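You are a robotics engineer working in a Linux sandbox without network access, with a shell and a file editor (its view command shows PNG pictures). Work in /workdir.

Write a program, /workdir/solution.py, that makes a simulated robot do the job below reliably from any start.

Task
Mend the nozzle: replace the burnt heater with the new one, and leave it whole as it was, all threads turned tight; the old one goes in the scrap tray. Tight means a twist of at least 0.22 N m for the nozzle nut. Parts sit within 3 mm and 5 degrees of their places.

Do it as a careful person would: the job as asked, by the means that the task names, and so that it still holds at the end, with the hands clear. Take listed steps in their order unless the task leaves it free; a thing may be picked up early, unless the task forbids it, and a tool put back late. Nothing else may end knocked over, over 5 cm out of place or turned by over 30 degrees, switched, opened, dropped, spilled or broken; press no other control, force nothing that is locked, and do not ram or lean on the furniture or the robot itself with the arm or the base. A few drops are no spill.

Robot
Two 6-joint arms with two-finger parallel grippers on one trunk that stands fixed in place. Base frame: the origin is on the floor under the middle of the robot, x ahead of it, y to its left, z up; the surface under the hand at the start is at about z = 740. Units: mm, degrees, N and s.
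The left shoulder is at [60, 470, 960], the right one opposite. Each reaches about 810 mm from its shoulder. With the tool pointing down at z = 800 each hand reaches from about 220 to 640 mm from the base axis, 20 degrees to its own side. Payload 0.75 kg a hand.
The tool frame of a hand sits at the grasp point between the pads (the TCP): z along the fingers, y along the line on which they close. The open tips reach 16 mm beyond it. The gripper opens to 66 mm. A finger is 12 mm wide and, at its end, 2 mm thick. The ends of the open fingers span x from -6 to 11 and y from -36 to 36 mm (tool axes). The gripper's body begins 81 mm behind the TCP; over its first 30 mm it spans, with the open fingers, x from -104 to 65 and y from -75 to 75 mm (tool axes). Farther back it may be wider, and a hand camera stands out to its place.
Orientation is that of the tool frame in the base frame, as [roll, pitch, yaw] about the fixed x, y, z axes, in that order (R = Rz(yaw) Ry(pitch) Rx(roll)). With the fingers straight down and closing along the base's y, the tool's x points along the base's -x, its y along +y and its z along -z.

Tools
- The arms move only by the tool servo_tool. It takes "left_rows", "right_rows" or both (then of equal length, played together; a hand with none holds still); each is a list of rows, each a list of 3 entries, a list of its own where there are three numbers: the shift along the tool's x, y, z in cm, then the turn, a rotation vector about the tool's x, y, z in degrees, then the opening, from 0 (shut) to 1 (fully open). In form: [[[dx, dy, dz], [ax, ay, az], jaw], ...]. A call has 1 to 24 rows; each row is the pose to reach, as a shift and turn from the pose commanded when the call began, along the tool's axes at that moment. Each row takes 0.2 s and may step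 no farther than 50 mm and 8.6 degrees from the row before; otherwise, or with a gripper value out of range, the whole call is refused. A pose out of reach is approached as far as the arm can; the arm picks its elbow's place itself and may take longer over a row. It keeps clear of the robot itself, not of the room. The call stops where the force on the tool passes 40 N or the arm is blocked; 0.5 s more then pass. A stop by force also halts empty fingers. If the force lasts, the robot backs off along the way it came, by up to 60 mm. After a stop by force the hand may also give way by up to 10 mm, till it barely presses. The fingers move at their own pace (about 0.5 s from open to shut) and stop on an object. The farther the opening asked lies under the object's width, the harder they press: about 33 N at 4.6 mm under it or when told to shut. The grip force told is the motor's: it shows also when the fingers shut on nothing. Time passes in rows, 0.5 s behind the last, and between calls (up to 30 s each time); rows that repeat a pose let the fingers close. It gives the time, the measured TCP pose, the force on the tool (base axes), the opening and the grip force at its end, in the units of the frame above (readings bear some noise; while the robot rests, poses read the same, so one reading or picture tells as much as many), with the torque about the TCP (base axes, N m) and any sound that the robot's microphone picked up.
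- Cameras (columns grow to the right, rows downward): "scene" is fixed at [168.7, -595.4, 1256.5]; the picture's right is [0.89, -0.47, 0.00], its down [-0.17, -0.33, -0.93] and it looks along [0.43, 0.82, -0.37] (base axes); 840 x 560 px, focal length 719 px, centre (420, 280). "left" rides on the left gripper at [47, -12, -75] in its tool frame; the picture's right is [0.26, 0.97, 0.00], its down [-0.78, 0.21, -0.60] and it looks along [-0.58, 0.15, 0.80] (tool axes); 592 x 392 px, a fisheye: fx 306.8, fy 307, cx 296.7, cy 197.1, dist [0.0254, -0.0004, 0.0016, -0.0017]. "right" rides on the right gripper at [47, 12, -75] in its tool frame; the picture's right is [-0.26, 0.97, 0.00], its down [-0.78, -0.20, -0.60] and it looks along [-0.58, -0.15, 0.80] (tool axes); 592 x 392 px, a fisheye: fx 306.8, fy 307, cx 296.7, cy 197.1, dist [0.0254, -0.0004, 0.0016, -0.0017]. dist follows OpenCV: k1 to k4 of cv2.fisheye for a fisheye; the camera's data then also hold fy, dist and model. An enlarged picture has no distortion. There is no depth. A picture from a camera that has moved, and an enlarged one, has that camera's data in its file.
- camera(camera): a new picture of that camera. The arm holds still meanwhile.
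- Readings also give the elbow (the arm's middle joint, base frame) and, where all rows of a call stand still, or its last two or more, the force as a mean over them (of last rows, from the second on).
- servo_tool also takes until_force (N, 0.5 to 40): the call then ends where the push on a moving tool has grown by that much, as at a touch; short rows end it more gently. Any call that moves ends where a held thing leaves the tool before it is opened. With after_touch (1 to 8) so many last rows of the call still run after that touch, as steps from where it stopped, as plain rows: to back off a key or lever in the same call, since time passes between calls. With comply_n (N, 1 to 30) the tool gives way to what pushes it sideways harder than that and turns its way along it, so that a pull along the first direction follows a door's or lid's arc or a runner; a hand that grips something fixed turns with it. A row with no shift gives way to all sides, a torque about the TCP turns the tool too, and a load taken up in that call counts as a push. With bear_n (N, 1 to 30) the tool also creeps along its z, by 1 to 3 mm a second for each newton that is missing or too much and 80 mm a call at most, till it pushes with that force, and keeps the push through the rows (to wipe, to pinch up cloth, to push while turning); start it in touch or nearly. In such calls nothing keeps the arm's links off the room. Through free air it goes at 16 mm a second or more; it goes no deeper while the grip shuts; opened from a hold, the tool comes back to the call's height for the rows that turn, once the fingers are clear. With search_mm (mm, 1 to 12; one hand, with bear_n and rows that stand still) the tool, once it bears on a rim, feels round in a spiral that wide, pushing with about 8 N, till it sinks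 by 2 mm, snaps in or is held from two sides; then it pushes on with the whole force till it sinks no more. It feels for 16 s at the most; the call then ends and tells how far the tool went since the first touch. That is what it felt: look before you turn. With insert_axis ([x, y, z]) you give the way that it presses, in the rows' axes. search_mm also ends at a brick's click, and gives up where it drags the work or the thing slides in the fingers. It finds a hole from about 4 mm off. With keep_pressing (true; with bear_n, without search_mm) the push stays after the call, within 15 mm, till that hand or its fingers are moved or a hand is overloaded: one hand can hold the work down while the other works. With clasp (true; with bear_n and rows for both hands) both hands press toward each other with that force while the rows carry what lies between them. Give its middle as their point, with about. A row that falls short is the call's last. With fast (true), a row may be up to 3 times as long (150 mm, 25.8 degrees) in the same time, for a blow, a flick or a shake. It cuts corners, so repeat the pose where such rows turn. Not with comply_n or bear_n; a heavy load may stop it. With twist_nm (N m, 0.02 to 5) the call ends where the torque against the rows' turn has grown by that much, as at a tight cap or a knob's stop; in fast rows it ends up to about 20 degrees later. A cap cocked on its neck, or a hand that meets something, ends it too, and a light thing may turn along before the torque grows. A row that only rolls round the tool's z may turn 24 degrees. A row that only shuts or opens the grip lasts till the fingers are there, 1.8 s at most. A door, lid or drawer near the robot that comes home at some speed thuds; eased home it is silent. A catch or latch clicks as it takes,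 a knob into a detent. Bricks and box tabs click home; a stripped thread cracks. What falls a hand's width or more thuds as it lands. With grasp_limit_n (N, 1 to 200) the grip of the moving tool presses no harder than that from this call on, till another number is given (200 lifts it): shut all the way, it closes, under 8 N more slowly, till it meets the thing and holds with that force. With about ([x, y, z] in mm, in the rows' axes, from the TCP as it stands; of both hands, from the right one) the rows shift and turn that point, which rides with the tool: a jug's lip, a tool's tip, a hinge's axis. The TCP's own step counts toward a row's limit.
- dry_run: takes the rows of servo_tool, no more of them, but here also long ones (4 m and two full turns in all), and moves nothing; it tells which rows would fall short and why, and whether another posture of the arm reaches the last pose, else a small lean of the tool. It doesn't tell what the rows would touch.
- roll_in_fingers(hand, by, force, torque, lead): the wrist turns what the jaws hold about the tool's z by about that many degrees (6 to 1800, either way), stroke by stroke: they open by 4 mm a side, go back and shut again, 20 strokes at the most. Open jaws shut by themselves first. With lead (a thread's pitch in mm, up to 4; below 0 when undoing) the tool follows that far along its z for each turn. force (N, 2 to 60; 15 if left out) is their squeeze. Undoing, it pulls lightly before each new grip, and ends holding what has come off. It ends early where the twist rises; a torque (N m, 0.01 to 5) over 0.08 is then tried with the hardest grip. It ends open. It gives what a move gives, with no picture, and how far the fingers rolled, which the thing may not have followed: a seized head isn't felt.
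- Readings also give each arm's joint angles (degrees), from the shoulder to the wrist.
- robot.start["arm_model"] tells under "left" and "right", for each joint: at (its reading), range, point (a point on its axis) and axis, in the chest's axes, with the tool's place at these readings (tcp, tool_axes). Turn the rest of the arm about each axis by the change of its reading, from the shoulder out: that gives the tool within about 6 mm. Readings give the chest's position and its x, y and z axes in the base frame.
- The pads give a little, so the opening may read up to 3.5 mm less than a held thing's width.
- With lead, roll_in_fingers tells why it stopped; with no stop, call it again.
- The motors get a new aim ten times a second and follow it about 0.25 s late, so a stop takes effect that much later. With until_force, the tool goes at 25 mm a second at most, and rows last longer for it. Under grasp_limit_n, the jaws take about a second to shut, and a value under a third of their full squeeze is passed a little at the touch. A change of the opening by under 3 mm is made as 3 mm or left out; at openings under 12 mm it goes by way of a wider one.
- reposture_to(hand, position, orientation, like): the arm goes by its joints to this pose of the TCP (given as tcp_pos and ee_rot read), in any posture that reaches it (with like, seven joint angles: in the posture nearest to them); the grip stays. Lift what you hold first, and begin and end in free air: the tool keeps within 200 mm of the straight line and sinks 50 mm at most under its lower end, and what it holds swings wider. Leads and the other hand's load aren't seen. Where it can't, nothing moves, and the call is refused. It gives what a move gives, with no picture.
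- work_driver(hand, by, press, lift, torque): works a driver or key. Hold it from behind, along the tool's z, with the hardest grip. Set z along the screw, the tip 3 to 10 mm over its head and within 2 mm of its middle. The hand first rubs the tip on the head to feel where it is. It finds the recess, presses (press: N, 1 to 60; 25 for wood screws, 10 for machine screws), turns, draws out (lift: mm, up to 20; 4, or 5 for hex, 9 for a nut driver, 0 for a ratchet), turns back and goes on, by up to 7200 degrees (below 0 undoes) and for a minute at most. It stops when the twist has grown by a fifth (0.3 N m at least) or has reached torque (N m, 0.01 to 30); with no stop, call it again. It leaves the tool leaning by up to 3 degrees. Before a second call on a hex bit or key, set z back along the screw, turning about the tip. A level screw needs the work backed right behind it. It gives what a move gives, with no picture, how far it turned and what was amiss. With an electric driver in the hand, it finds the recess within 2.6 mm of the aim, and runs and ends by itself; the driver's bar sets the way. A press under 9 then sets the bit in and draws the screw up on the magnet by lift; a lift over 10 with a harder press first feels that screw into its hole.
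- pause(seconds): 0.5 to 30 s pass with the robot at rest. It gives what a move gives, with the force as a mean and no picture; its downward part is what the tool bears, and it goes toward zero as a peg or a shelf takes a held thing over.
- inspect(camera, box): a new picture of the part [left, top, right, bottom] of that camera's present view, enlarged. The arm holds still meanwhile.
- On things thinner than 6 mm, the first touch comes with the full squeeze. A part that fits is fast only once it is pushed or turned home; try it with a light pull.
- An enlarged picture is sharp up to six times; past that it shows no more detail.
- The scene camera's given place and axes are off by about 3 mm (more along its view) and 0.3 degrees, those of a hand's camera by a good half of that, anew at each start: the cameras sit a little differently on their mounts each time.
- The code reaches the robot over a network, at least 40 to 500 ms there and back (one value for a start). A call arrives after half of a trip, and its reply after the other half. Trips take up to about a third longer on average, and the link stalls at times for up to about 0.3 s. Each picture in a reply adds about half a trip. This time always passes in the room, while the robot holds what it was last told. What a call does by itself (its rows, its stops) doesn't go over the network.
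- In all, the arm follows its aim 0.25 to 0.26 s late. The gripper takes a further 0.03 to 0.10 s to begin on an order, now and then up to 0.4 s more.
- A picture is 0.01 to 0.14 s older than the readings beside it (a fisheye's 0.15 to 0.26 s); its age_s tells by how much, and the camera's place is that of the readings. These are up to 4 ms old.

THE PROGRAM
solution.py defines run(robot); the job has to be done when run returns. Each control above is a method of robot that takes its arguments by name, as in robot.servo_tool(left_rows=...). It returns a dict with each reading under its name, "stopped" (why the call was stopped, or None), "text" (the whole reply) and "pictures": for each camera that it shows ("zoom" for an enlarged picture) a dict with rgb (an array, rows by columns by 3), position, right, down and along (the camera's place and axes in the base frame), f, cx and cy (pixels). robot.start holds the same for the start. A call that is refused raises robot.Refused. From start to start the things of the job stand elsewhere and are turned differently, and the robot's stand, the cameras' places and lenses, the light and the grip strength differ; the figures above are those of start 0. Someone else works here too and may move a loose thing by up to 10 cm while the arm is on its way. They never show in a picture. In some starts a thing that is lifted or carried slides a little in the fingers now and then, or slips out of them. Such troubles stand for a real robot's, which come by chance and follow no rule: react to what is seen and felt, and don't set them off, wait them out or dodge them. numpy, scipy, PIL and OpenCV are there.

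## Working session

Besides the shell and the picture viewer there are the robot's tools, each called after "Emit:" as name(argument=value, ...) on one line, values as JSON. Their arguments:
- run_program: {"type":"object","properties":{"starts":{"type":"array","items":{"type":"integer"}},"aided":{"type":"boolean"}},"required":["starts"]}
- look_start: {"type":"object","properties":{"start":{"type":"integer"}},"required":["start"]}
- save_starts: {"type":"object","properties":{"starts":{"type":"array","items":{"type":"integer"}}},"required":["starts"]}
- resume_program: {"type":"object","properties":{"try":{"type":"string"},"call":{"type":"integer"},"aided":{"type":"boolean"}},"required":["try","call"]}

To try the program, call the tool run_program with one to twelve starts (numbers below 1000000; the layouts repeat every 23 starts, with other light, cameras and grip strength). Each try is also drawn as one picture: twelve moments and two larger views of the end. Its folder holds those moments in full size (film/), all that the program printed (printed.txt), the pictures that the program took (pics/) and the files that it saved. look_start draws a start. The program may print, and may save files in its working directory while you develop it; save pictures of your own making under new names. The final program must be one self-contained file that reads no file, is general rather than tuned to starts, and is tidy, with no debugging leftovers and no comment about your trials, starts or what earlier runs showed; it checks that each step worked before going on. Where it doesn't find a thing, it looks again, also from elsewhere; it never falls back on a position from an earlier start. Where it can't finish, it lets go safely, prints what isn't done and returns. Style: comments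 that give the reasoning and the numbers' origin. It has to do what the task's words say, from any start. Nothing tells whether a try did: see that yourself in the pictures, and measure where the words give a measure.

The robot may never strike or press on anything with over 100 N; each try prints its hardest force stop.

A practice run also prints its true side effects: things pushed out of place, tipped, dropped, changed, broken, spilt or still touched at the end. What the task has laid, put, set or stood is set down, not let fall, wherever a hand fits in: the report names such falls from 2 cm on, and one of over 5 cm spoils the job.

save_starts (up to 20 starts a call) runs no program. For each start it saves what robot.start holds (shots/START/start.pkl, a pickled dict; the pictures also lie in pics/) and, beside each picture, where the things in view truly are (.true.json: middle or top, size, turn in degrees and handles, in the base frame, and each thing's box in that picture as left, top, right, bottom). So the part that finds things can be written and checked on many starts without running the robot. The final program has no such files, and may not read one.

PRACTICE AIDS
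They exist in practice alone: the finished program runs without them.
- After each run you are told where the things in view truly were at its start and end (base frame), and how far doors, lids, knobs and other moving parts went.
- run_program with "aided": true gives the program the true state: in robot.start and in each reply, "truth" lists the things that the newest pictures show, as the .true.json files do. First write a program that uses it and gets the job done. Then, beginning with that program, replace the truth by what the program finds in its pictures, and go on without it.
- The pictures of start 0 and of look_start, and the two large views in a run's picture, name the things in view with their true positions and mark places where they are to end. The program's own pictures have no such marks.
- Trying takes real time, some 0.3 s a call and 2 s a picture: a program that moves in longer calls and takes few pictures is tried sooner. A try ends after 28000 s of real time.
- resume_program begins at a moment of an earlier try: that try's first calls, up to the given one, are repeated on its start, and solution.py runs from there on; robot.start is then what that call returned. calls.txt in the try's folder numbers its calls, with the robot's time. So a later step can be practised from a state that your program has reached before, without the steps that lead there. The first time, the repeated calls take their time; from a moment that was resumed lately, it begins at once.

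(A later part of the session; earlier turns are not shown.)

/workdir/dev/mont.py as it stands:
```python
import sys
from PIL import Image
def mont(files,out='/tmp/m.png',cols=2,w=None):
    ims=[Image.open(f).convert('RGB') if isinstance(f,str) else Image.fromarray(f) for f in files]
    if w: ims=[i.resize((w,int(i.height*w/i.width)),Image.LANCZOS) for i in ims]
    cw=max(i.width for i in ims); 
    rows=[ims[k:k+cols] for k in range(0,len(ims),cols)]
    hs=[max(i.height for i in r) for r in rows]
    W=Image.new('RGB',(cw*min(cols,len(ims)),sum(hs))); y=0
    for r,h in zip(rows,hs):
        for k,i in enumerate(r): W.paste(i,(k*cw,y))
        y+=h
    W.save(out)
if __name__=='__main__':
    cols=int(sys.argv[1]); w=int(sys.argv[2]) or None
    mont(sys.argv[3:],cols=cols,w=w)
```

View /tmp/m.png

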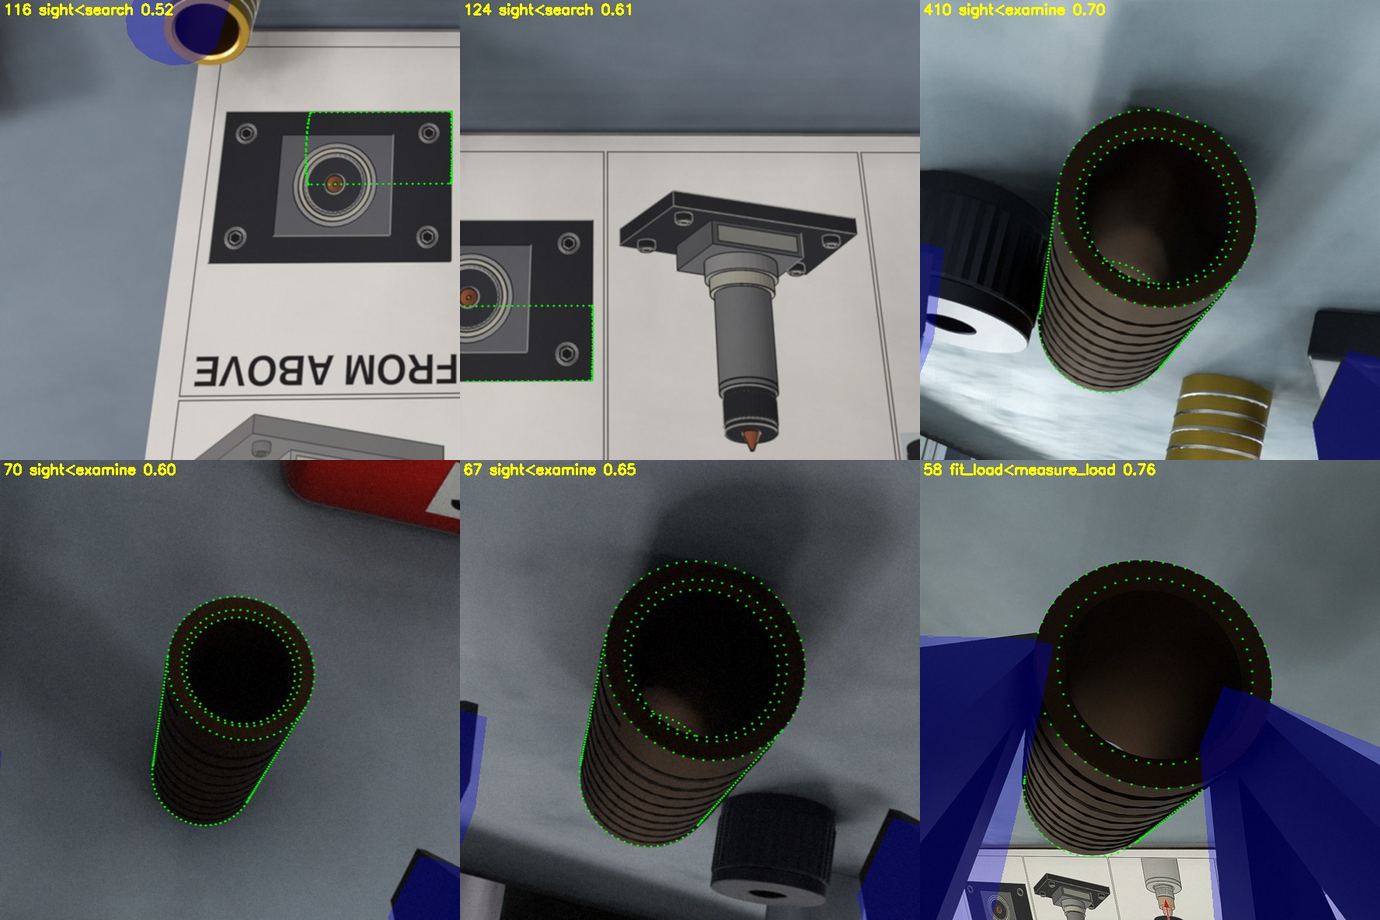

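```bash
cd /workdir; cp solution.py /tmp/final_032.py; md5sum solution.py
```

```text
e3fd70302c0122c1031abbfeea6a6e80  solution.py
```

Emit:
run_program(starts=[260,261,262,263,264,265,266,267,268,269,270,271])

```text
start 260: the program ran to its end; ended at 1215 s after 432 calls; force stops 0; side effects: none; picture: runs/032_start260/film.png
truly, at the start (base frame, mm): insulating ring middle [490.0, -150.0, 787.0], turned -90.0 degrees; new heater middle [529.0, 98.0, 771.0], turned 47.0 degrees; cover tube middle [490.0, -150.0, 825.0], turned -90.0 degrees; copper tip middle [490.0, -150.0, 877.0], turned -90.0 degrees; nozzle nut middle [490.0, -150.0, 872.0], turned -90.0 degrees; scrap top [560.0, -390.0, 744.0], turned -90.0 degrees; geared core middle [360.0, 230.0, 780.0], turned -81.0 degrees; scrap tray middle [560.0, -390.0, 757.0], turned -90.0 degrees
truly, at the end (base frame, mm): insulating ring middle [490.0, -150.0, 787.0], turned -90.0 degrees; new heater middle [490.0, -150.0, 823.0], turned -7.0 degrees; cover tube middle [491.0, -149.0, 825.0], turned -38.0 degrees; copper tip middle [490.0, -150.0, 877.0], turned -89.0 degrees; nozzle nut middle [490.0, -150.0, 872.0], turned -113.0 degrees; burnt heater middle [562.0, -390.0, 775.0], turned -122.0 degrees; scrap top [561.0, -390.0, 744.0], turned -90.0 degrees; geared core middle [360.0, 230.0, 780.0], turned -81.0 degrees
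Trying again, since the right arm did not get there (stopped in row 9 (right hand): the held thing left the tool; the commanded pose is now the measured one).
Done: the heater is replaced and the nut is tight.

start 261: the program ran to its end; ended at 918 s after 343 calls; force stops 0; side effects: none; picture: runs/032_start261/film.png
truly, at the start (base frame, mm): insulating ring middle [490.0, -100.0, 787.0], turned -90.0 degrees; new heater middle [475.0, 111.0, 771.0], turned -154.0 degrees; cover tube middle [490.0, -100.0, 825.0], turned -90.0 degrees; copper tip middle [490.0, -100.0, 877.0], turned -90.0 degrees; nozzle nut middle [490.0, -100.0, 872.0], turned -90.0 degrees; scrap top [560.0, -340.0, 744.0], turned -90.0 degrees; geared core middle [360.0, 280.0, 780.0], turned -81.0 degrees; scrap tray middle [560.0, -340.0, 757.0], turned -90.0 degrees; tip holder middle [570.0, 270.0, 751.0], turned -90.0 degrees
truly, at the end (base frame, mm): insulating ring middle [490.0, -100.0, 787.0], turned -90.0 degrees; new heater middle [490.0, -100.0, 823.0], turned 176.0 degrees; cover tube middle [491.0, -100.0, 825.0], turned -94.0 degrees; copper tip middle [490.0, -100.0, 877.0], turned -90.0 degrees; nozzle nut middle [490.0, -100.0, 872.0], turned -108.0 degrees; burnt heater middle [565.0, -338.0, 775.0], turned -121.0 degrees; scrap top [561.0, -340.0, 744.0], turned -90.0 degrees; geared core middle [360.0, 280.0, 780.0], turned -81.0 degrees
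Done: the heater is replaced and the nut is tight.

start 262: the program ran to its end; ended at 962 s after 410 calls; force stops 0; side effects: none; picture: runs/032_start262/film.png
truly, at the start (base frame, mm): insulating ring middle [490.0, 100.0, 787.0], turned -90.0 degrees; new heater middle [448.0, 272.0, 771.0], turned 122.0 degrees; cover tube middle [490.0, 100.0, 825.0], turned -90.0 degrees; copper tip middle [490.0, 100.0, 877.0], turned -90.0 degrees; nozzle nut middle [490.0, 100.0, 872.0], turned -90.0 degrees; scrap top [560.0, -140.0, 744.0], turned -90.0 degrees; scrap tray middle [560.0, -140.0, 757.0], turned -90.0 degrees; geared core middle [360.0, 480.0, 780.0], turned -81.0 degrees
truly, at the end (base frame, mm): insulating ring middle [490.0, 100.0, 787.0], turned -90.0 degrees; new heater middle [490.0, 100.0, 823.0], turned 105.0 degrees; cover tube middle [491.0, 99.0, 825.0], turned -76.0 degrees; copper tip middle [490.0, 100.0, 877.0], turned -90.0 degrees; nozzle nut middle [490.0, 100.0, 872.0], turned -115.0 degrees; burnt heater middle [562.0, -135.0, 775.0], turned 166.0 degrees; scrap top [560.0, -140.0, 744.0], turned -90.0 degrees; geared core middle [360.0, 480.0, 780.0], turned -81.0 degrees
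Trying again, since the left arm did not get there (stopped in row 20 (left hand): the held thing left the tool; the commanded pose is now the measured one).
Trying again, since the left arm did not get there (stopped in row 5 (left hand): the held thing left the tool; the commanded pose is now the measured one).
Done: the heater is replaced and the nut is tight.

start 263: the program ran to its end; ended at 839 s after 324 calls; force stops 0; side effects: none; picture: runs/032_start263/film.png
truly, at the start (base frame, mm): insulating ring middle [540.0, 150.0, 787.0], turned -90.0 degrees; new heater middle [447.0, 72.0, 771.0], turned -127.0 degrees; cover tube middle [540.0, 150.0, 825.0], turned -90.0 degrees; copper tip middle [540.0, 150.0, 877.0], turned -90.0 degrees; nozzle nut middle [540.0, 150.0, 872.0], turned -90.0 degrees; scrap top [610.0, -90.0, 744.0], turned -90.0 degrees; scrap tray middle [610.0, -90.0, 757.0], turned -90.0 degrees
truly, at the end (base frame, mm): insulating ring middle [540.0, 150.0, 787.0], turned -90.0 degrees; new heater middle [540.0, 151.0, 823.0], turned -117.0 degrees; cover tube middle [541.0, 150.0, 825.0], turned -90.0 degrees; copper tip middle [540.0, 150.0, 877.0], turned -90.0 degrees; nozzle nut middle [540.0, 150.0, 872.0], turned -94.0 degrees; burnt heater middle [596.0, -89.0, 775.0], turned -136.0 degrees; scrap top [610.0, -90.0, 744.0], turned -90.0 degrees
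Done: the heater is replaced and the nut is tight.

start 264: the program ran to its end; ended at 897 s after 352 calls; force stops 0; side effects: none; picture: runs/032_start264/film.png
truly, at the start (base frame, mm): insulating ring middle [490.0, 100.0, 787.0], turned -90.0 degrees; new heater middle [422.0, 222.0, 771.0], turned -153.0 degrees; cover tube middle [490.0, 100.0, 825.0], turned -90.0 degrees; copper tip middle [490.0, 100.0, 877.0], turned -90.0 degrees; nozzle nut middle [490.0, 100.0, 872.0], turned -90.0 degrees; scrap top [560.0, -140.0, 744.0], turned -90.0 degrees; scrap tray middle [560.0, -140.0, 757.0], turned -90.0 degrees; geared core middle [360.0, 480.0, 780.0], turned -81.0 degrees
truly, at the end (base frame, mm): insulating ring middle [490.0, 100.0, 787.0], turned -90.0 degrees; new heater middle [490.0, 100.0, 823.0], turned -159.0 degrees; cover tube middle [491.0, 100.0, 825.0], turned -87.0 degrees; copper tip middle [490.0, 100.0, 877.0], turned -90.0 degrees; nozzle nut middle [490.0, 100.0, 872.0], turned -102.0 degrees; burnt heater middle [562.0, -137.0, 775.0], turned -127.0 degrees; scrap top [561.0, -139.0, 744.0], turned -90.0 degrees; geared core middle [360.0, 480.0, 780.0], turned -81.0 degrees
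Done: the heater is replaced and the nut is tight.

start 265: the program ran to its end; ended at 809 s after 344 calls; force stops 0; side effects: none; picture: runs/032_start265/film.png
truly, at the start (base frame, mm): insulating ring middle [490.0, 200.0, 787.0], turned -90.0 degrees; new heater middle [588.0, 108.0, 771.0], turned -102.0 degrees; cover tube middle [490.0, 200.0, 825.0], turned -90.0 degrees; copper tip middle [490.0, 200.0, 877.0], turned -90.0 degrees; nozzle nut middle [490.0, 200.0, 872.0], turned -90.0 degrees; scrap top [560.0, -40.0, 744.0], turned -90.0 degrees; scrap tray middle [560.0, -40.0, 757.0], turned -90.0 degrees
truly, at the end (base frame, mm): insulating ring middle [490.0, 200.0, 787.0], turned -90.0 degrees; new heater middle [490.0, 200.0, 823.0], turned -102.0 degrees; cover tube middle [490.0, 199.0, 825.0], turned -89.0 degrees; copper tip middle [490.0, 200.0, 877.0], turned -90.0 degrees; nozzle nut middle [490.0, 200.0, 872.0], turned -145.0 degrees; burnt heater middle [565.0, -12.0, 775.0], turned -132.0 degrees; scrap top [560.0, -40.0, 744.0], turned -90.0 degrees
Done: the heater is replaced and the nut is tight.

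start 266: the program ran to its end; ended at 1138 s after 483 calls; force stops 0; side effects: none; picture: runs/032_start266/film.png
truly, at the start (base frame, mm): insulating ring middle [490.0, 100.0, 787.0], turned -90.0 degrees; new heater middle [638.0, 84.0, 771.0], turned 33.0 degrees; cover tube middle [490.0, 100.0, 825.0], turned -90.0 degrees; nozzle nut middle [490.0, 100.0, 872.0], turned -90.0 degrees; scrap top [560.0, -140.0, 744.0], turned -90.0 degrees; geared core middle [360.0, 480.0, 780.0], turned -81.0 degrees; scrap tray middle [560.0, -140.0, 757.0], turned -90.0 degrees
truly, at the end (base frame, mm): insulating ring middle [490.0, 100.0, 787.0], turned -90.0 degrees; cover tube middle [491.0, 100.0, 825.0], turned -73.0 degrees; copper tip middle [490.0, 100.0, 877.0], turned -92.0 degrees; nozzle nut middle [490.0, 100.0, 872.0], turned 9.0 degrees; burnt heater middle [562.0, -138.0, 775.0], turned -128.0 degrees; scrap top [561.0, -140.0, 744.0], turned -90.0 degrees; geared core middle [360.0, 480.0, 780.0], turned -81.0 degrees
Trying again, since the left arm did not get there (stopped in row 7 (left hand): the held thing left the tool; the commanded pose is now the measured one).
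Done: the heater is replaced and the nut is tight.

start 267: the program ran to its end; ended at 857 s after 383 calls; force stops 0; side effects: none; picture: runs/032_start267/film.png
truly, at the start (base frame, mm): insulating ring middle [490.0, 100.0, 787.0], turned -90.0 degrees; new heater middle [322.0, 102.0, 771.0], turned -42.0 degrees; cover tube middle [490.0, 100.0, 825.0], turned -90.0 degrees; copper tip middle [490.0, 100.0, 877.0], turned -90.0 degrees; nozzle nut middle [490.0, 100.0, 872.0], turned -90.0 degrees; scrap top [560.0, -140.0, 744.0], turned -90.0 degrees; scrap tray middle [560.0, -140.0, 757.0], turned -90.0 degrees; geared core middle [360.0, 480.0, 780.0], turned -81.0 degrees
truly, at the end (base frame, mm): insulating ring middle [490.0, 100.0, 787.0], turned -90.0 degrees; new heater middle [490.0, 100.0, 823.0], turned -27.0 degrees; cover tube middle [489.0, 100.0, 825.0], turned -124.0 degrees; copper tip middle [490.0, 100.0, 877.0], turned -91.0 degrees; nozzle nut middle [490.0, 100.0, 872.0], turned -101.0 degrees; burnt heater middle [563.0, -138.0, 775.0], turned -125.0 degrees; scrap top [560.0, -140.0, 744.0], turned -90.0 degrees; geared core middle [360.0, 480.0, 780.0], turned -81.0 degrees
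Done: the heater is replaced and the nut is tight.

start 268: the program ran to its end; ended at 769 s after 316 calls; force stops 0; side effects: none; picture: runs/032_start268/film.png
truly, at the start (base frame, mm): insulating ring middle [490.0, 100.0, 787.0], turned -90.0 degrees; new heater middle [392.0, 104.0, 771.0], turned 141.0 degrees; cover tube middle [490.0, 100.0, 825.0], turned -90.0 degrees; copper tip middle [490.0, 100.0, 877.0], turned -90.0 degrees; nozzle nut middle [490.0, 100.0, 872.0], turned -90.0 degrees; scrap top [560.0, -140.0, 744.0], turned -90.0 degrees; scrap tray middle [560.0, -140.0, 757.0], turned -90.0 degrees; geared core middle [360.0, 480.0, 780.0], turned -81.0 degrees
truly, at the end (base frame, mm): insulating ring middle [490.0, 100.0, 787.0], turned -90.0 degrees; new heater middle [490.0, 100.0, 823.0], turned -178.0 degrees; cover tube middle [491.0, 100.0, 825.0], turned -87.0 degrees; copper tip middle [490.0, 100.0, 877.0], turned -90.0 degrees; nozzle nut middle [490.0, 100.0, 872.0], turned -105.0 degrees; burnt heater middle [562.0, -139.0, 775.0], turned -138.0 degrees; scrap top [561.0, -140.0, 744.0], turned -90.0 degrees; geared core middle [360.0, 480.0, 780.0], turned -81.0 degrees
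Done: the heater is replaced and the nut is tight.

start 269: the program ran to its end; ended at 763 s after 306 calls; force stops 0; side effects: none; picture: runs/032_start269/film.png
truly, at the start (base frame, mm): insulating ring middle [490.0, 200.0, 787.0], turned -90.0 degrees; new heater middle [575.0, 250.0, 771.0], turned -12.0 degrees; cover tube middle [490.0, 200.0, 825.0], turned -90.0 degrees; copper tip middle [490.0, 200.0, 877.0], turned -90.0 degrees; nozzle nut middle [490.0, 200.0, 872.0], turned -90.0 degrees; scrap top [560.0, -40.0, 744.0], turned -90.0 degrees; scrap tray middle [560.0, -40.0, 757.0], turned -90.0 degrees
truly, at the end (base frame, mm): insulating ring middle [490.0, 200.0, 787.0], turned -90.0 degrees; new heater middle [490.0, 200.0, 823.0], turned 10.0 degrees; cover tube middle [491.0, 200.0, 825.0], turned -89.0 degrees; copper tip middle [490.0, 200.0, 877.0], turned -90.0 degrees; nozzle nut middle [490.0, 200.0, 872.0], turned -120.0 degrees; burnt heater middle [544.0, -71.0, 775.0], turned -135.0 degrees; scrap top [560.0, -40.0, 744.0], turned -90.0 degrees
Done: the heater is replaced and the nut is tight.

start 270: the program ran to its end; ended at 899 s after 376 calls; force stops 0; side effects: none; picture: runs/032_start270/film.png
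truly, at the start (base frame, mm): insulating ring middle [490.0, -100.0, 787.0], turned -90.0 degrees; new heater middle [617.0, 81.0, 771.0], turned 119.0 degrees; cover tube middle [490.0, -100.0, 825.0], turned -90.0 degrees; copper tip middle [490.0, -100.0, 877.0], turned -90.0 degrees; nozzle nut middle [490.0, -100.0, 872.0], turned -90.0 degrees; scrap top [560.0, -340.0, 744.0], turned -90.0 degrees; geared core middle [360.0, 280.0, 780.0], turned -81.0 degrees; scrap tray middle [560.0, -340.0, 757.0], turned -90.0 degrees
truly, at the end (base frame, mm): insulating ring middle [490.0, -100.0, 787.0], turned -90.0 degrees; new heater middle [490.0, -100.0, 823.0], turned 77.0 degrees; cover tube middle [490.0, -99.0, 825.0], turned -94.0 degrees; copper tip middle [490.0, -100.0, 877.0], turned -91.0 degrees; nozzle nut middle [490.0, -100.0, 872.0], turned -111.0 degrees; burnt heater middle [565.0, -337.0, 775.0], turned -119.0 degrees; scrap top [560.0, -340.0, 744.0], turned -90.0 degrees; geared core middle [360.0, 280.0, 780.0], turned -81.0 degrees
Done: the heater is replaced and the nut is tight.

start 271: the program ran to its end; ended at 716 s after 298 calls; force stops 0; side effects: none; picture: runs/032_start271/film.png
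truly, at the start (base frame, mm): insulating ring middle [490.0, 200.0, 787.0], turned -90.0 degrees; new heater middle [602.0, 165.0, 771.0], turned 176.0 degrees; cover tube middle [490.0, 200.0, 825.0], turned -90.0 degrees; copper tip middle [490.0, 200.0, 877.0], turned -90.0 degrees; nozzle nut middle [490.0, 200.0, 872.0], turned -90.0 degrees; scrap top [560.0, -40.0, 744.0], turned -90.0 degrees; scrap tray middle [560.0, -40.0, 757.0], turned -90.0 degrees
truly, at the end (base frame, mm): insulating ring middle [490.0, 200.0, 787.0], turned -90.0 degrees; new heater middle [490.0, 200.0, 823.0], turned 173.0 degrees; cover tube middle [491.0, 200.0, 825.0], turned -89.0 degrees; copper tip middle [490.0, 200.0, 877.0], turned -90.0 degrees; nozzle nut middle [490.0, 200.0, 872.0], turned -134.0 degrees; burnt heater middle [549.0, -8.0, 775.0], turned -88.0 degrees; scrap top [560.0, -40.0, 744.0], turned -90.0 degrees
Done: the heater is replaced and the nut is tight.
```

View /workdir/runs/032_start266/film.png

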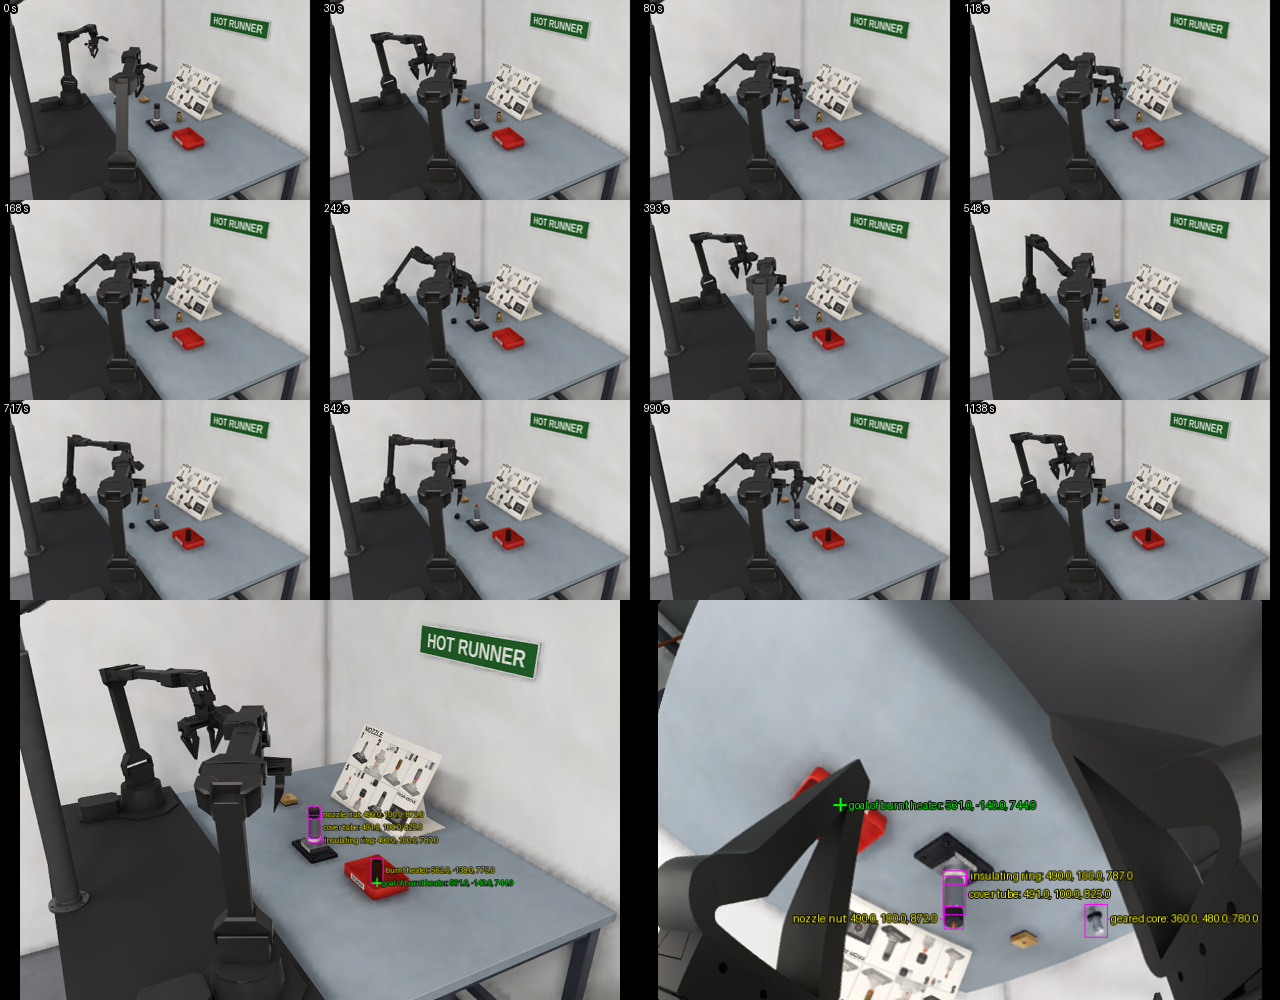

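```bash
cd /workdir; tail -45 runs/032_start266/calls.txt | cut -c1-220; ls runs/032_start266/pics | wc -l
```

```text
439 1044.0 s servo_tool
440 1046.3 s servo_tool
441 1048.5 s servo_tool
442 1050.2 s servo_tool
443 1055.6 s servo_tool
444 1058.2 s servo_tool
445 1059.7 s servo_tool
446 1062.8 s servo_tool
447 1064.4 s servo_tool
448 1069.9 s servo_tool
449 1072.5 s servo_tool
450 1074.2 s servo_tool
451 1077.2 s servo_tool
452 1079.2 s servo_tool
453 1080.5 s servo_tool
454 1082.5 s servo_tool
455 1084.5 s servo_tool
456 1086.4 s servo_tool
457 1088.6 s servo_tool
458 1090.2 s servo_tool
459 1095.7 s servo_tool
460 1098.3 s servo_tool
461 1100.0 s servo_tool
462 1103.2 s servo_tool
463 1105.2 s servo_tool
464 1106.9 s servo_tool
465 1110.5 s servo_tool
466 1111.4 s servo_tool
467 1112.2 s servo_tool
468 1113.1 s servo_tool
469 1114.0 s servo_tool
470 1114.9 s servo_tool
471 1115.7 s servo_tool
472 1116.6 s servo_tool
473 1117.4 s servo_tool
474 1118.2 s servo_tool
475 1119.9 s servo_tool
476 1121.0 s servo_tool
477 1122.9 s servo_tool
478 1123.7 s reposture_to
479 1125.0 s servo_tool
480 1125.1 s inspect
481 1131.4 s inspect
482 1132.5 s inspect
483 1138.0 s servo_tool
260
```

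Emit:
run_program(starts=[272,273,274,275,276,277,278,279,280,281,282,283])

```text
start 272: the program ran to its end; ended at 842 s after 313 calls; force stops 0; side effects: none; picture: runs/033_start272/film.png
truly, at the start (base frame, mm): insulating ring middle [490.0, 200.0, 787.0], turned -90.0 degrees; new heater middle [587.0, 114.0, 771.0], turned 99.0 degrees; cover tube middle [490.0, 200.0, 825.0], turned -90.0 degrees; copper tip middle [490.0, 200.0, 877.0], turned -90.0 degrees; nozzle nut middle [490.0, 200.0, 872.0], turned -90.0 degrees; scrap top [560.0, -40.0, 744.0], turned -90.0 degrees; scrap tray middle [560.0, -40.0, 757.0], turned -90.0 degrees
truly, at the end (base frame, mm): insulating ring middle [490.0, 200.0, 787.0], turned -90.0 degrees; cover tube middle [491.0, 200.0, 825.0], turned -90.0 degrees; copper tip middle [490.0, 200.0, 877.0], turned -91.0 degrees; nozzle nut middle [490.0, 200.0, 872.0], turned -121.0 degrees; burnt heater middle [544.0, -70.0, 775.0], turned -135.0 degrees; scrap top [561.0, -39.0, 744.0], turned -90.0 degrees
Done: the heater is replaced and the nut is tight.

start 273: the program ran to its end; ended at 899 s after 341 calls; force stops 0; side effects: none; picture: runs/033_start273/film.png
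truly, at the start (base frame, mm): insulating ring middle [540.0, 150.0, 787.0], turned -90.0 degrees; new heater middle [453.0, 108.0, 771.0], turned 4.0 degrees; cover tube middle [540.0, 150.0, 825.0], turned -90.0 degrees; copper tip middle [540.0, 150.0, 877.0], turned -90.0 degrees; nozzle nut middle [540.0, 150.0, 872.0], turned -90.0 degrees; scrap top [610.0, -90.0, 744.0], turned -90.0 degrees; scrap tray middle [610.0, -90.0, 757.0], turned -90.0 degrees
truly, at the end (base frame, mm): insulating ring middle [540.0, 150.0, 787.0], turned -90.0 degrees; new heater middle [540.0, 150.0, 823.0], turned 32.0 degrees; cover tube middle [539.0, 150.0, 825.0], turned -110.0 degrees; copper tip middle [540.0, 150.0, 877.0], turned -90.0 degrees; nozzle nut middle [540.0, 150.0, 872.0], turned -102.0 degrees; burnt heater middle [598.0, -90.0, 775.0], turned -135.0 degrees; scrap top [610.0, -90.0, 744.0], turned -90.0 degrees
Trying again, since the left arm did not get there (stopped in row 21 (left hand): the held thing left the tool; the commanded pose is now the measured one).
Done: the heater is replaced and the nut is tight.

start 274: the program ran to its end; ended at 767 s after 277 calls; force stops 0; side effects: none; picture: runs/033_start274/film.png
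truly, at the start (base frame, mm): insulating ring middle [490.0, 200.0, 787.0], turned -90.0 degrees; new heater middle [586.0, 155.0, 771.0], turned -157.0 degrees; cover tube middle [490.0, 200.0, 825.0], turned -90.0 degrees; copper tip middle [490.0, 200.0, 877.0], turned -90.0 degrees; nozzle nut middle [490.0, 200.0, 872.0], turned -90.0 degrees; scrap top [560.0, -40.0, 744.0], turned -90.0 degrees; scrap tray middle [560.0, -40.0, 757.0], turned -90.0 degrees; geared core middle [360.0, 580.0, 780.0], turned -81.0 degrees
truly, at the end (base frame, mm): insulating ring middle [490.0, 200.0, 787.0], turned -90.0 degrees; new heater middle [586.0, 155.0, 771.0], turned -157.0 degrees; cover tube middle [490.0, 200.0, 825.0], turned -90.0 degrees; copper tip middle [490.0, 200.0, 877.0], turned -90.0 degrees; nozzle nut middle [202.0, 122.0, 757.0], turned -169.0 degrees; scrap top [560.0, -40.0, 744.0], turned -90.0 degrees
Trying again, since the left arm did not get there (stopped in row 18 (left hand): the held thing left the tool; the commanded pose is now the measured one).
Stopped, since the nozzle nut was not found. Not done: take the nut off; take the cover off; put the burnt heater in the tray; fit the new heater; fit the cover; put the nut on; tighten the nut; have the tip in its seat.

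start 275: the program ran to its end; ended at 845 s after 348 calls; force stops 0; side effects: none; picture: runs/033_start275/film.png
truly, at the start (base frame, mm): insulating ring middle [490.0, 100.0, 787.0], turned -90.0 degrees; new heater middle [408.0, 94.0, 771.0], turned 12.0 degrees; cover tube middle [490.0, 100.0, 825.0], turned -90.0 degrees; copper tip middle [490.0, 100.0, 877.0], turned -90.0 degrees; nozzle nut middle [490.0, 100.0, 872.0], turned -90.0 degrees; scrap top [560.0, -140.0, 744.0], turned -90.0 degrees; geared core middle [360.0, 480.0, 780.0], turned -81.0 degrees; scrap tray middle [560.0, -140.0, 757.0], turned -90.0 degrees
truly, at the end (base frame, mm): insulating ring middle [490.0, 100.0, 787.0], turned -90.0 degrees; new heater middle [490.0, 100.0, 823.0], turned -26.0 degrees; cover tube middle [491.0, 100.0, 825.0], turned -86.0 degrees; copper tip middle [490.0, 100.0, 877.0], turned -91.0 degrees; nozzle nut middle [490.0, 100.0, 872.0], turned -100.0 degrees; burnt heater middle [561.0, -138.0, 775.0], turned -130.0 degrees; scrap top [561.0, -139.0, 744.0], turned -90.0 degrees; geared core middle [360.0, 480.0, 780.0], turned -81.0 degrees
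Done: the heater is replaced and the nut is tight.

start 276: the program ran to its end; ended at 677 s after 292 calls; force stops 0; side effects: none; picture: runs/033_start276/film.png
truly, at the start (base frame, mm): insulating ring middle [490.0, 200.0, 787.0], turned -90.0 degrees; new heater middle [617.0, 241.0, 771.0], turned 145.0 degrees; cover tube middle [490.0, 200.0, 825.0], turned -90.0 degrees; copper tip middle [490.0, 200.0, 877.0], turned -90.0 degrees; nozzle nut middle [490.0, 200.0, 872.0], turned -90.0 degrees; scrap top [560.0, -40.0, 744.0], turned -90.0 degrees; scrap tray middle [560.0, -40.0, 757.0], turned -90.0 degrees; geared core middle [360.0, 580.0, 780.0], turned -81.0 degrees
truly, at the end (base frame, mm): insulating ring middle [490.0, 200.0, 787.0], turned -90.0 degrees; new heater middle [489.0, 200.0, 823.0], turned 120.0 degrees; cover tube middle [491.0, 200.0, 825.0], turned -89.0 degrees; copper tip middle [490.0, 200.0, 877.0], turned -90.0 degrees; nozzle nut middle [490.0, 200.0, 872.0], turned -121.0 degrees; burnt heater middle [546.0, -9.0, 775.0], turned -119.0 degrees; scrap top [560.0, -40.0, 744.0], turned -90.0 degrees
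Done: the heater is replaced and the nut is tight.

start 277: the program ran to its end; ended at 1255 s after 497 calls; force stops 0; side effects: none; picture: runs/033_start277/film.png
truly, at the start (base frame, mm): insulating ring middle [490.0, 100.0, 787.0], turned -90.0 degrees; new heater middle [613.0, 209.0, 771.0], turned 55.0 degrees; cover tube middle [490.0, 100.0, 825.0], turned -90.0 degrees; copper tip middle [490.0, 100.0, 877.0], turned -90.0 degrees; nozzle nut middle [490.0, 100.0, 872.0], turned -90.0 degrees; scrap top [560.0, -140.0, 744.0], turned -90.0 degrees; scrap tray middle [560.0, -140.0, 757.0], turned -90.0 degrees; geared core middle [360.0, 480.0, 780.0], turned -81.0 degrees
truly, at the end (base frame, mm): insulating ring middle [490.0, 100.0, 787.0], turned -90.0 degrees; cover tube middle [491.0, 99.0, 825.0], turned 87.0 degrees; copper tip middle [490.0, 100.0, 877.0], turned -91.0 degrees; nozzle nut middle [490.0, 100.0, 872.0], turned -99.0 degrees; burnt heater middle [565.0, -137.0, 775.0], turned -129.0 degrees; scrap top [560.0, -140.0, 744.0], turned -90.0 degrees; geared core middle [360.0, 480.0, 780.0], turned -81.0 degrees
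Trying again, since the left arm did not get there (stopped in row 10 (left hand): the held thing left the tool; the commanded pose is now the measured one).
Done: the heater is replaced and the nut is tight.

start 278: the program ran to its end; ended at 720 s after 306 calls; force stops 0; side effects: none; picture: runs/033_start278/film.png
truly, at the start (base frame, mm): insulating ring middle [490.0, -100.0, 787.0], turned -90.0 degrees; new heater middle [553.0, 41.0, 771.0], turned 146.0 degrees; cover tube middle [490.0, -100.0, 825.0], turned -90.0 degrees; copper tip middle [490.0, -100.0, 877.0], turned -90.0 degrees; nozzle nut middle [490.0, -100.0, 872.0], turned -90.0 degrees; scrap top [560.0, -340.0, 744.0], turned -90.0 degrees; geared core middle [360.0, 280.0, 780.0], turned -81.0 degrees; scrap tray middle [560.0, -340.0, 757.0], turned -90.0 degrees
truly, at the end (base frame, mm): insulating ring middle [490.0, -100.0, 787.0], turned -90.0 degrees; new heater middle [490.0, -100.0, 823.0], turned 110.0 degrees; cover tube middle [491.0, -100.0, 825.0], turned -94.0 degrees; copper tip middle [490.0, -100.0, 877.0], turned -90.0 degrees; nozzle nut middle [490.0, -100.0, 872.0], turned -110.0 degrees; burnt heater middle [564.0, -337.0, 775.0], turned -118.0 degrees; scrap top [560.0, -340.0, 744.0], turned -90.0 degrees; geared core middle [360.0, 280.0, 780.0], turned -81.0 degrees
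Done: the heater is replaced and the nut is tight.

start 279: the program ran to its end; ended at 789 s after 339 calls; force stops 0; side effects: none; picture: runs/033_start279/film.png
truly, at the start (base frame, mm): insulating ring middle [490.0, 100.0, 787.0], turned -90.0 degrees; new heater middle [639.0, 149.0, 771.0], turned 95.0 degrees; cover tube middle [490.0, 100.0, 825.0], turned -90.0 degrees; copper tip middle [490.0, 100.0, 877.0], turned -90.0 degrees; nozzle nut middle [490.0, 100.0, 872.0], turned -90.0 degrees; scrap top [560.0, -140.0, 744.0], turned -90.0 degrees; scrap tray middle [560.0, -140.0, 757.0], turned -90.0 degrees; geared core middle [360.0, 480.0, 780.0], turned -81.0 degrees
truly, at the end (base frame, mm): insulating ring middle [490.0, 100.0, 787.0], turned -90.0 degrees; cover tube middle [491.0, 100.0, 825.0], turned -86.0 degrees; copper tip middle [490.0, 100.0, 877.0], turned -90.0 degrees; nozzle nut middle [490.0, 100.0, 872.0], turned -100.0 degrees; burnt heater middle [562.0, -140.0, 775.0], turned -131.0 degrees; scrap top [561.0, -139.0, 744.0], turned -90.0 degrees; geared core middle [360.0, 480.0, 780.0], turned -81.0 degrees
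Done: the heater is replaced and the nut is tight.

start 280: the program ran to its end; ended at 1064 s after 386 calls; force stops 0; side effects: none; picture: runs/033_start280/film.png
truly, at the start (base frame, mm): insulating ring middle [490.0, 200.0, 787.0], turned -90.0 degrees; new heater middle [616.0, 153.0, 771.0], turned 48.0 degrees; cover tube middle [490.0, 200.0, 825.0], turned -90.0 degrees; copper tip middle [490.0, 200.0, 877.0], turned -90.0 degrees; nozzle nut middle [490.0, 200.0, 872.0], turned -90.0 degrees; scrap top [560.0, -40.0, 744.0], turned -90.0 degrees; geared core middle [360.0, 580.0, 780.0], turned -81.0 degrees; scrap tray middle [560.0, -40.0, 757.0], turned -90.0 degrees
truly, at the end (base frame, mm): insulating ring middle [490.0, 200.0, 787.0], turned -90.0 degrees; new heater middle [616.0, 153.0, 771.0], turned 48.0 degrees; cover tube middle [200.0, -12.0, 759.0], turned -153.0 degrees; copper tip middle [490.0, 200.0, 877.0], turned -90.0 degrees; nozzle nut middle [295.0, 234.0, 753.0], turned -79.0 degrees; burnt heater middle [490.0, 200.0, 823.0], turned -90.0 degrees; scrap top [560.0, -40.0, 744.0], turned -90.0 degrees
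Trying again, since the left arm did not get there (stopped in row 20 (left hand): the held thing left the tool; the commanded pose is now the measured one).
Trying again, since the right arm did not get there (stopped in row 24 (right hand): the held thing left the tool; the commanded pose is now the measured one).
Stopped, since the cover tube was not found. Not done: take the cover off; put the burnt heater in the tray; fit the new heater; fit the cover; put the nut on; tighten the nut; have the tip in its seat.

start 281: the program ran to its end; ended at 891 s after 323 calls; force stops 0; side effects: none; picture: runs/033_start281/film.png
truly, at the start (base frame, mm): insulating ring middle [490.0, 100.0, 787.0], turned -90.0 degrees; new heater middle [455.0, 223.0, 771.0], turned 58.0 degrees; cover tube middle [490.0, 100.0, 825.0], turned -90.0 degrees; copper tip middle [490.0, 100.0, 877.0], turned -90.0 degrees; nozzle nut middle [490.0, 100.0, 872.0], turned -90.0 degrees; scrap top [560.0, -140.0, 744.0], turned -90.0 degrees; geared core middle [360.0, 480.0, 780.0], turned -81.0 degrees; scrap tray middle [560.0, -140.0, 757.0], turned -90.0 degrees
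truly, at the end (base frame, mm): insulating ring middle [490.0, 100.0, 787.0], turned -90.0 degrees; new heater middle [490.0, 101.0, 823.0], turned 51.0 degrees; cover tube middle [490.0, 101.0, 825.0], turned -86.0 degrees; copper tip middle [490.0, 100.0, 877.0], turned -86.0 degrees; nozzle nut middle [490.0, 100.0, 872.0], turned -117.0 degrees; burnt heater middle [564.0, -139.0, 775.0], turned -129.0 degrees; scrap top [560.0, -140.0, 744.0], turned -90.0 degrees; geared core middle [360.0, 480.0, 780.0], turned -81.0 degrees
Done: the heater is replaced and the nut is tight.

start 282: the program ran to its end; ended at 812 s after 337 calls; force stops 0; side effects: none; picture: runs/033_start282/film.png
truly, at the start (base frame, mm): insulating ring middle [490.0, 100.0, 787.0], turned -90.0 degrees; new heater middle [499.0, 280.0, 771.0], turned -139.0 degrees; cover tube middle [490.0, 100.0, 825.0], turned -90.0 degrees; copper tip middle [490.0, 100.0, 877.0], turned -90.0 degrees; nozzle nut middle [490.0, 100.0, 872.0], turned -90.0 degrees; scrap top [560.0, -140.0, 744.0], turned -90.0 degrees; scrap tray middle [560.0, -140.0, 757.0], turned -90.0 degrees; geared core middle [360.0, 480.0, 780.0], turned -81.0 degrees
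truly, at the end (base frame, mm): insulating ring middle [490.0, 100.0, 787.0], turned -90.0 degrees; new heater middle [490.0, 100.0, 823.0], turned -151.0 degrees; cover tube middle [490.0, 100.0, 825.0], turned -88.0 degrees; copper tip middle [490.0, 100.0, 877.0], turned -89.0 degrees; nozzle nut middle [490.0, 100.0, 872.0], turned -102.0 degrees; burnt heater middle [563.0, -137.0, 775.0], turned -129.0 degrees; scrap top [561.0, -139.0, 744.0], turned -90.0 degrees; geared core middle [360.0, 480.0, 780.0], turned -81.0 degrees
Done: the heater is replaced and the nut is tight.

start 283: the program ran to its end; ended at 777 s after 317 calls; force stops 0; side effects: none; picture: runs/033_start283/film.png
truly, at the start (base frame, mm): insulating ring middle [490.0, -150.0, 787.0], turned -90.0 degrees; new heater middle [529.0, 98.0, 771.0], turned 47.0 degrees; cover tube middle [490.0, -150.0, 825.0], turned -90.0 degrees; copper tip middle [490.0, -150.0, 877.0], turned -90.0 degrees; nozzle nut middle [490.0, -150.0, 872.0], turned -90.0 degrees; scrap top [560.0, -390.0, 744.0], turned -90.0 degrees; geared core middle [360.0, 230.0, 780.0], turned -81.0 degrees; scrap tray middle [560.0, -390.0, 757.0], turned -90.0 degrees; tip holder middle [570.0, 220.0, 751.0], turned -90.0 degrees
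truly, at the end (base frame, mm): insulating ring middle [490.0, -150.0, 787.0], turned -90.0 degrees; new heater middle [490.0, -150.0, 823.0], turned 5.0 degrees; cover tube middle [491.0, -150.0, 825.0], turned -92.0 degrees; copper tip middle [490.0, -150.0, 877.0], turned -89.0 degrees; nozzle nut middle [490.0, -150.0, 872.0], turned -113.0 degrees; burnt heater middle [561.0, -391.0, 775.0], turned -118.0 degrees; scrap top [561.0, -390.0, 744.0], turned -90.0 degrees; geared core middle [360.0, 230.0, 780.0], turned -81.0 degrees
Done: the heater is replaced and the nut is tight.
```

View /workdir/runs/033_start274/film.png

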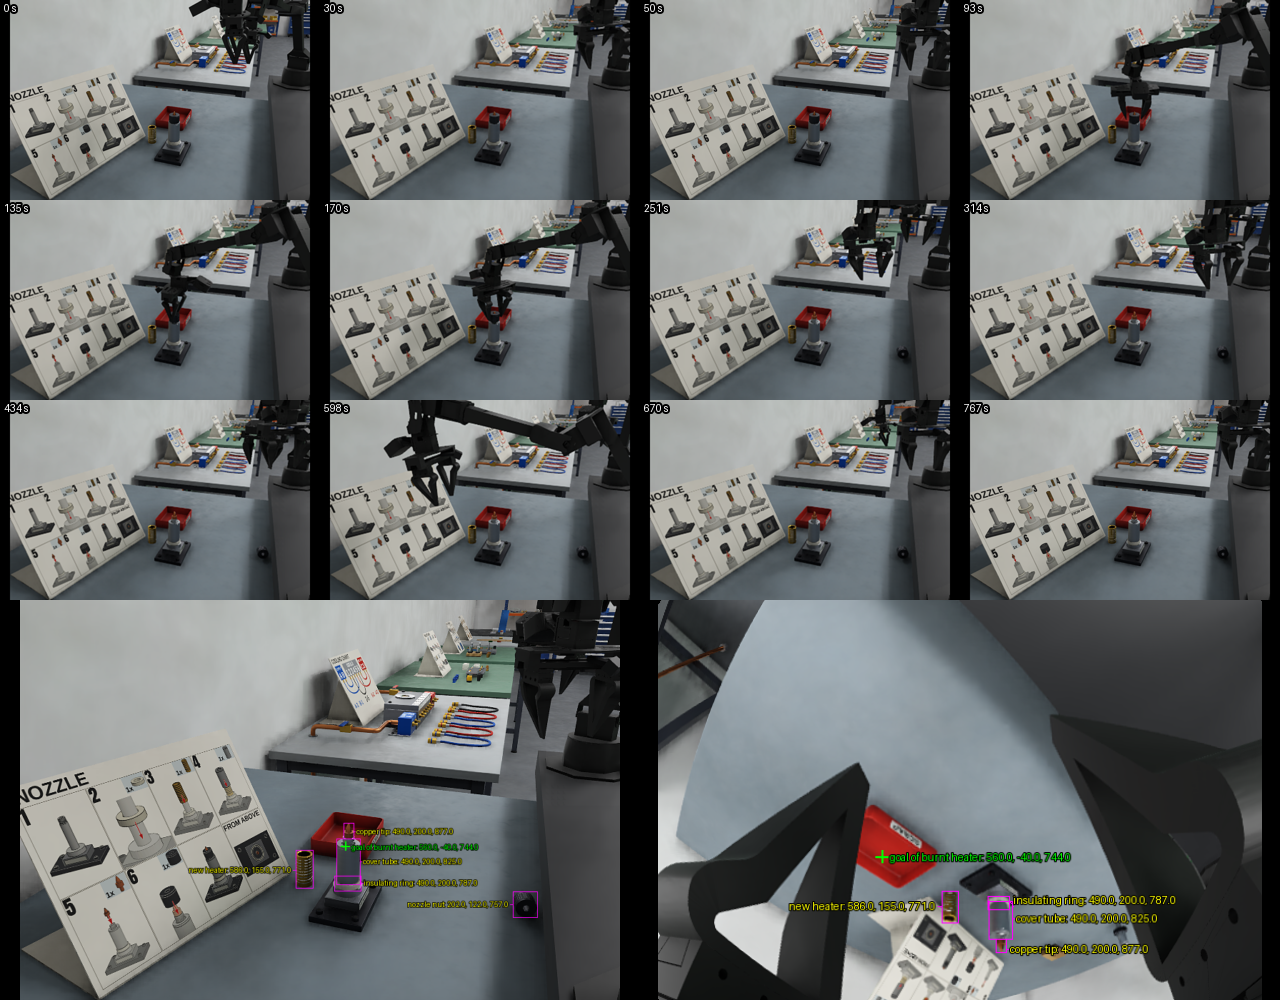

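View /workdir/runs/033_start280/film.png

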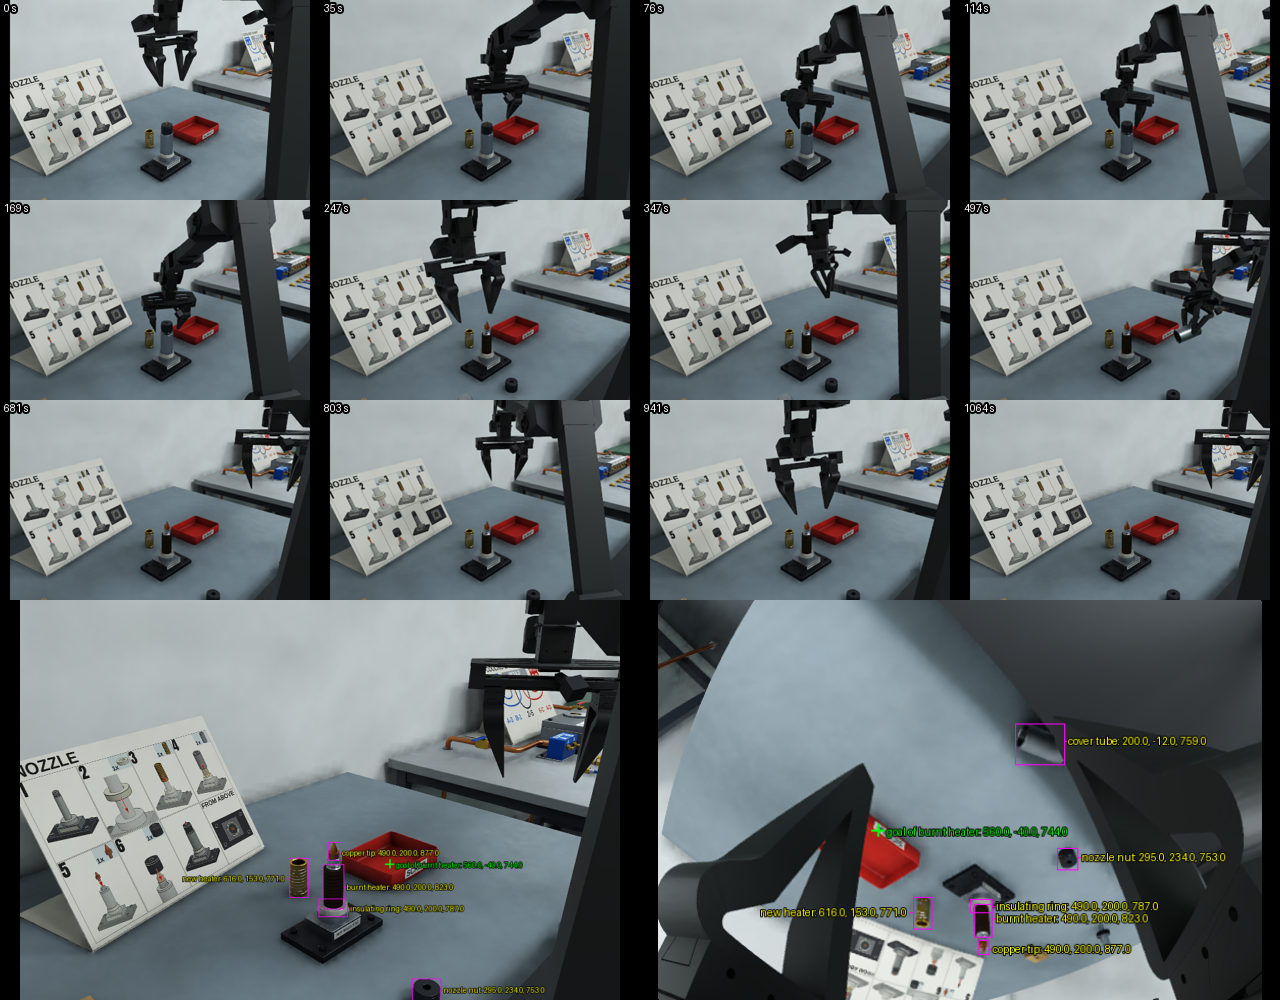

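```bash
cd /workdir; ls runs/033_start274/pics | grep -v zoom | grep png | tr '\n' ' '; echo; ls runs/033_start280/pics | grep -v zoom | grep png | tr '\n' ' '; echo; ls runs/031_start249/pics | grep png | tail -12 | tr '\n' ' '; cat dev/e17.py
```

```text
000_left.png 000_right.png 000_scene.png 008_scene.png 009_scene.png 010_scene.png 022_scene.png 024_left.png 091_left.png 109_left.png 125_left.png 141_left.png 159_scene.png 193_right.png 210_left.png 221_left.png 238_right.png 256_left.png 266_left.png 286_right.png 305_right.png 
000_left.png 000_right.png 000_scene.png 008_scene.png 009_scene.png 012_scene.png 080_left.png 102_left.png 120_left.png 141_left.png 150_right.png 152_right.png 156_left.png 159_left.png 161_left.png 163_left.png 193_left.png 197_right.png 199_right.png 204_left.png 206_left.png 208_left.png 210_left.png 235_right.png 252_right.png 269_right.png 284_scene.png 302_right.png 321_left.png 336_left.png 356_right.png 373_left.png 387_left.png 407_right.png 423_right.png 
132_scene.png 133_left.png 134_right.png 141_left.png 142_zoom.png 148_left.png 149_zoom.png 155_left.png 156_zoom.png def _run(robot):
    job = Job(robot); arm = job.arm = job.arms[0]; job.base = Pose([490, 200, TABLE]); job.stack.pop(NUT)
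    job.rest(); nut = np.array([169, 268, 753.])
    for k, (place, yaw, tilt) in enumerate((((330, 270, 960), -170, 0), ((330, 200, 900), 100, 0), ((330, 330, 860), -150, 10))):
        job.travel(Pose(place, hand_turn(yaw, tilt))); print('at', arm.pose.p, arm.joints(arm.reading))
        arm.view(); arm.view(nut + grid(40, 40), 10)
    for tilt in (15, 30, 45):
        for yaw in (180, 0):
            R = hand_turn(180, tilt) @ turn(Z, 180 - yaw)
            goal = Pose([169, 268, 762], R); start = backed(goal, 100)
            print(tilt, yaw, 'joints', arm.joints(goal))
            rows = [[((arm.command.inverse() @ backed(goal, d)).p / 10).tolist(), rotvec((arm.command.inverse() @ goal).R).tolist(), 0.8] for d in (140, 100, 60, 40, 20, 10, 0)]
            try: print('  ', robot.dry_run(left_rows=rows)['text'][:520])
            except robot.Refused as e: print('  refused', e)
    job.rest()
def run(robot):
    _run(_Spy(_Resumed(robot))); log('END')
```

```bash
cd /workdir; P=runs/033_start274/pics; python3 dev/mont.py 3 520 $P/091_left.png $P/109_left.png $P/141_left.png $P/159_scene.png $P/193_right.png $P/210_left.png $P/238_right.png $P/256_left.png $P/286_right.png
```

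```text
(no output)
```

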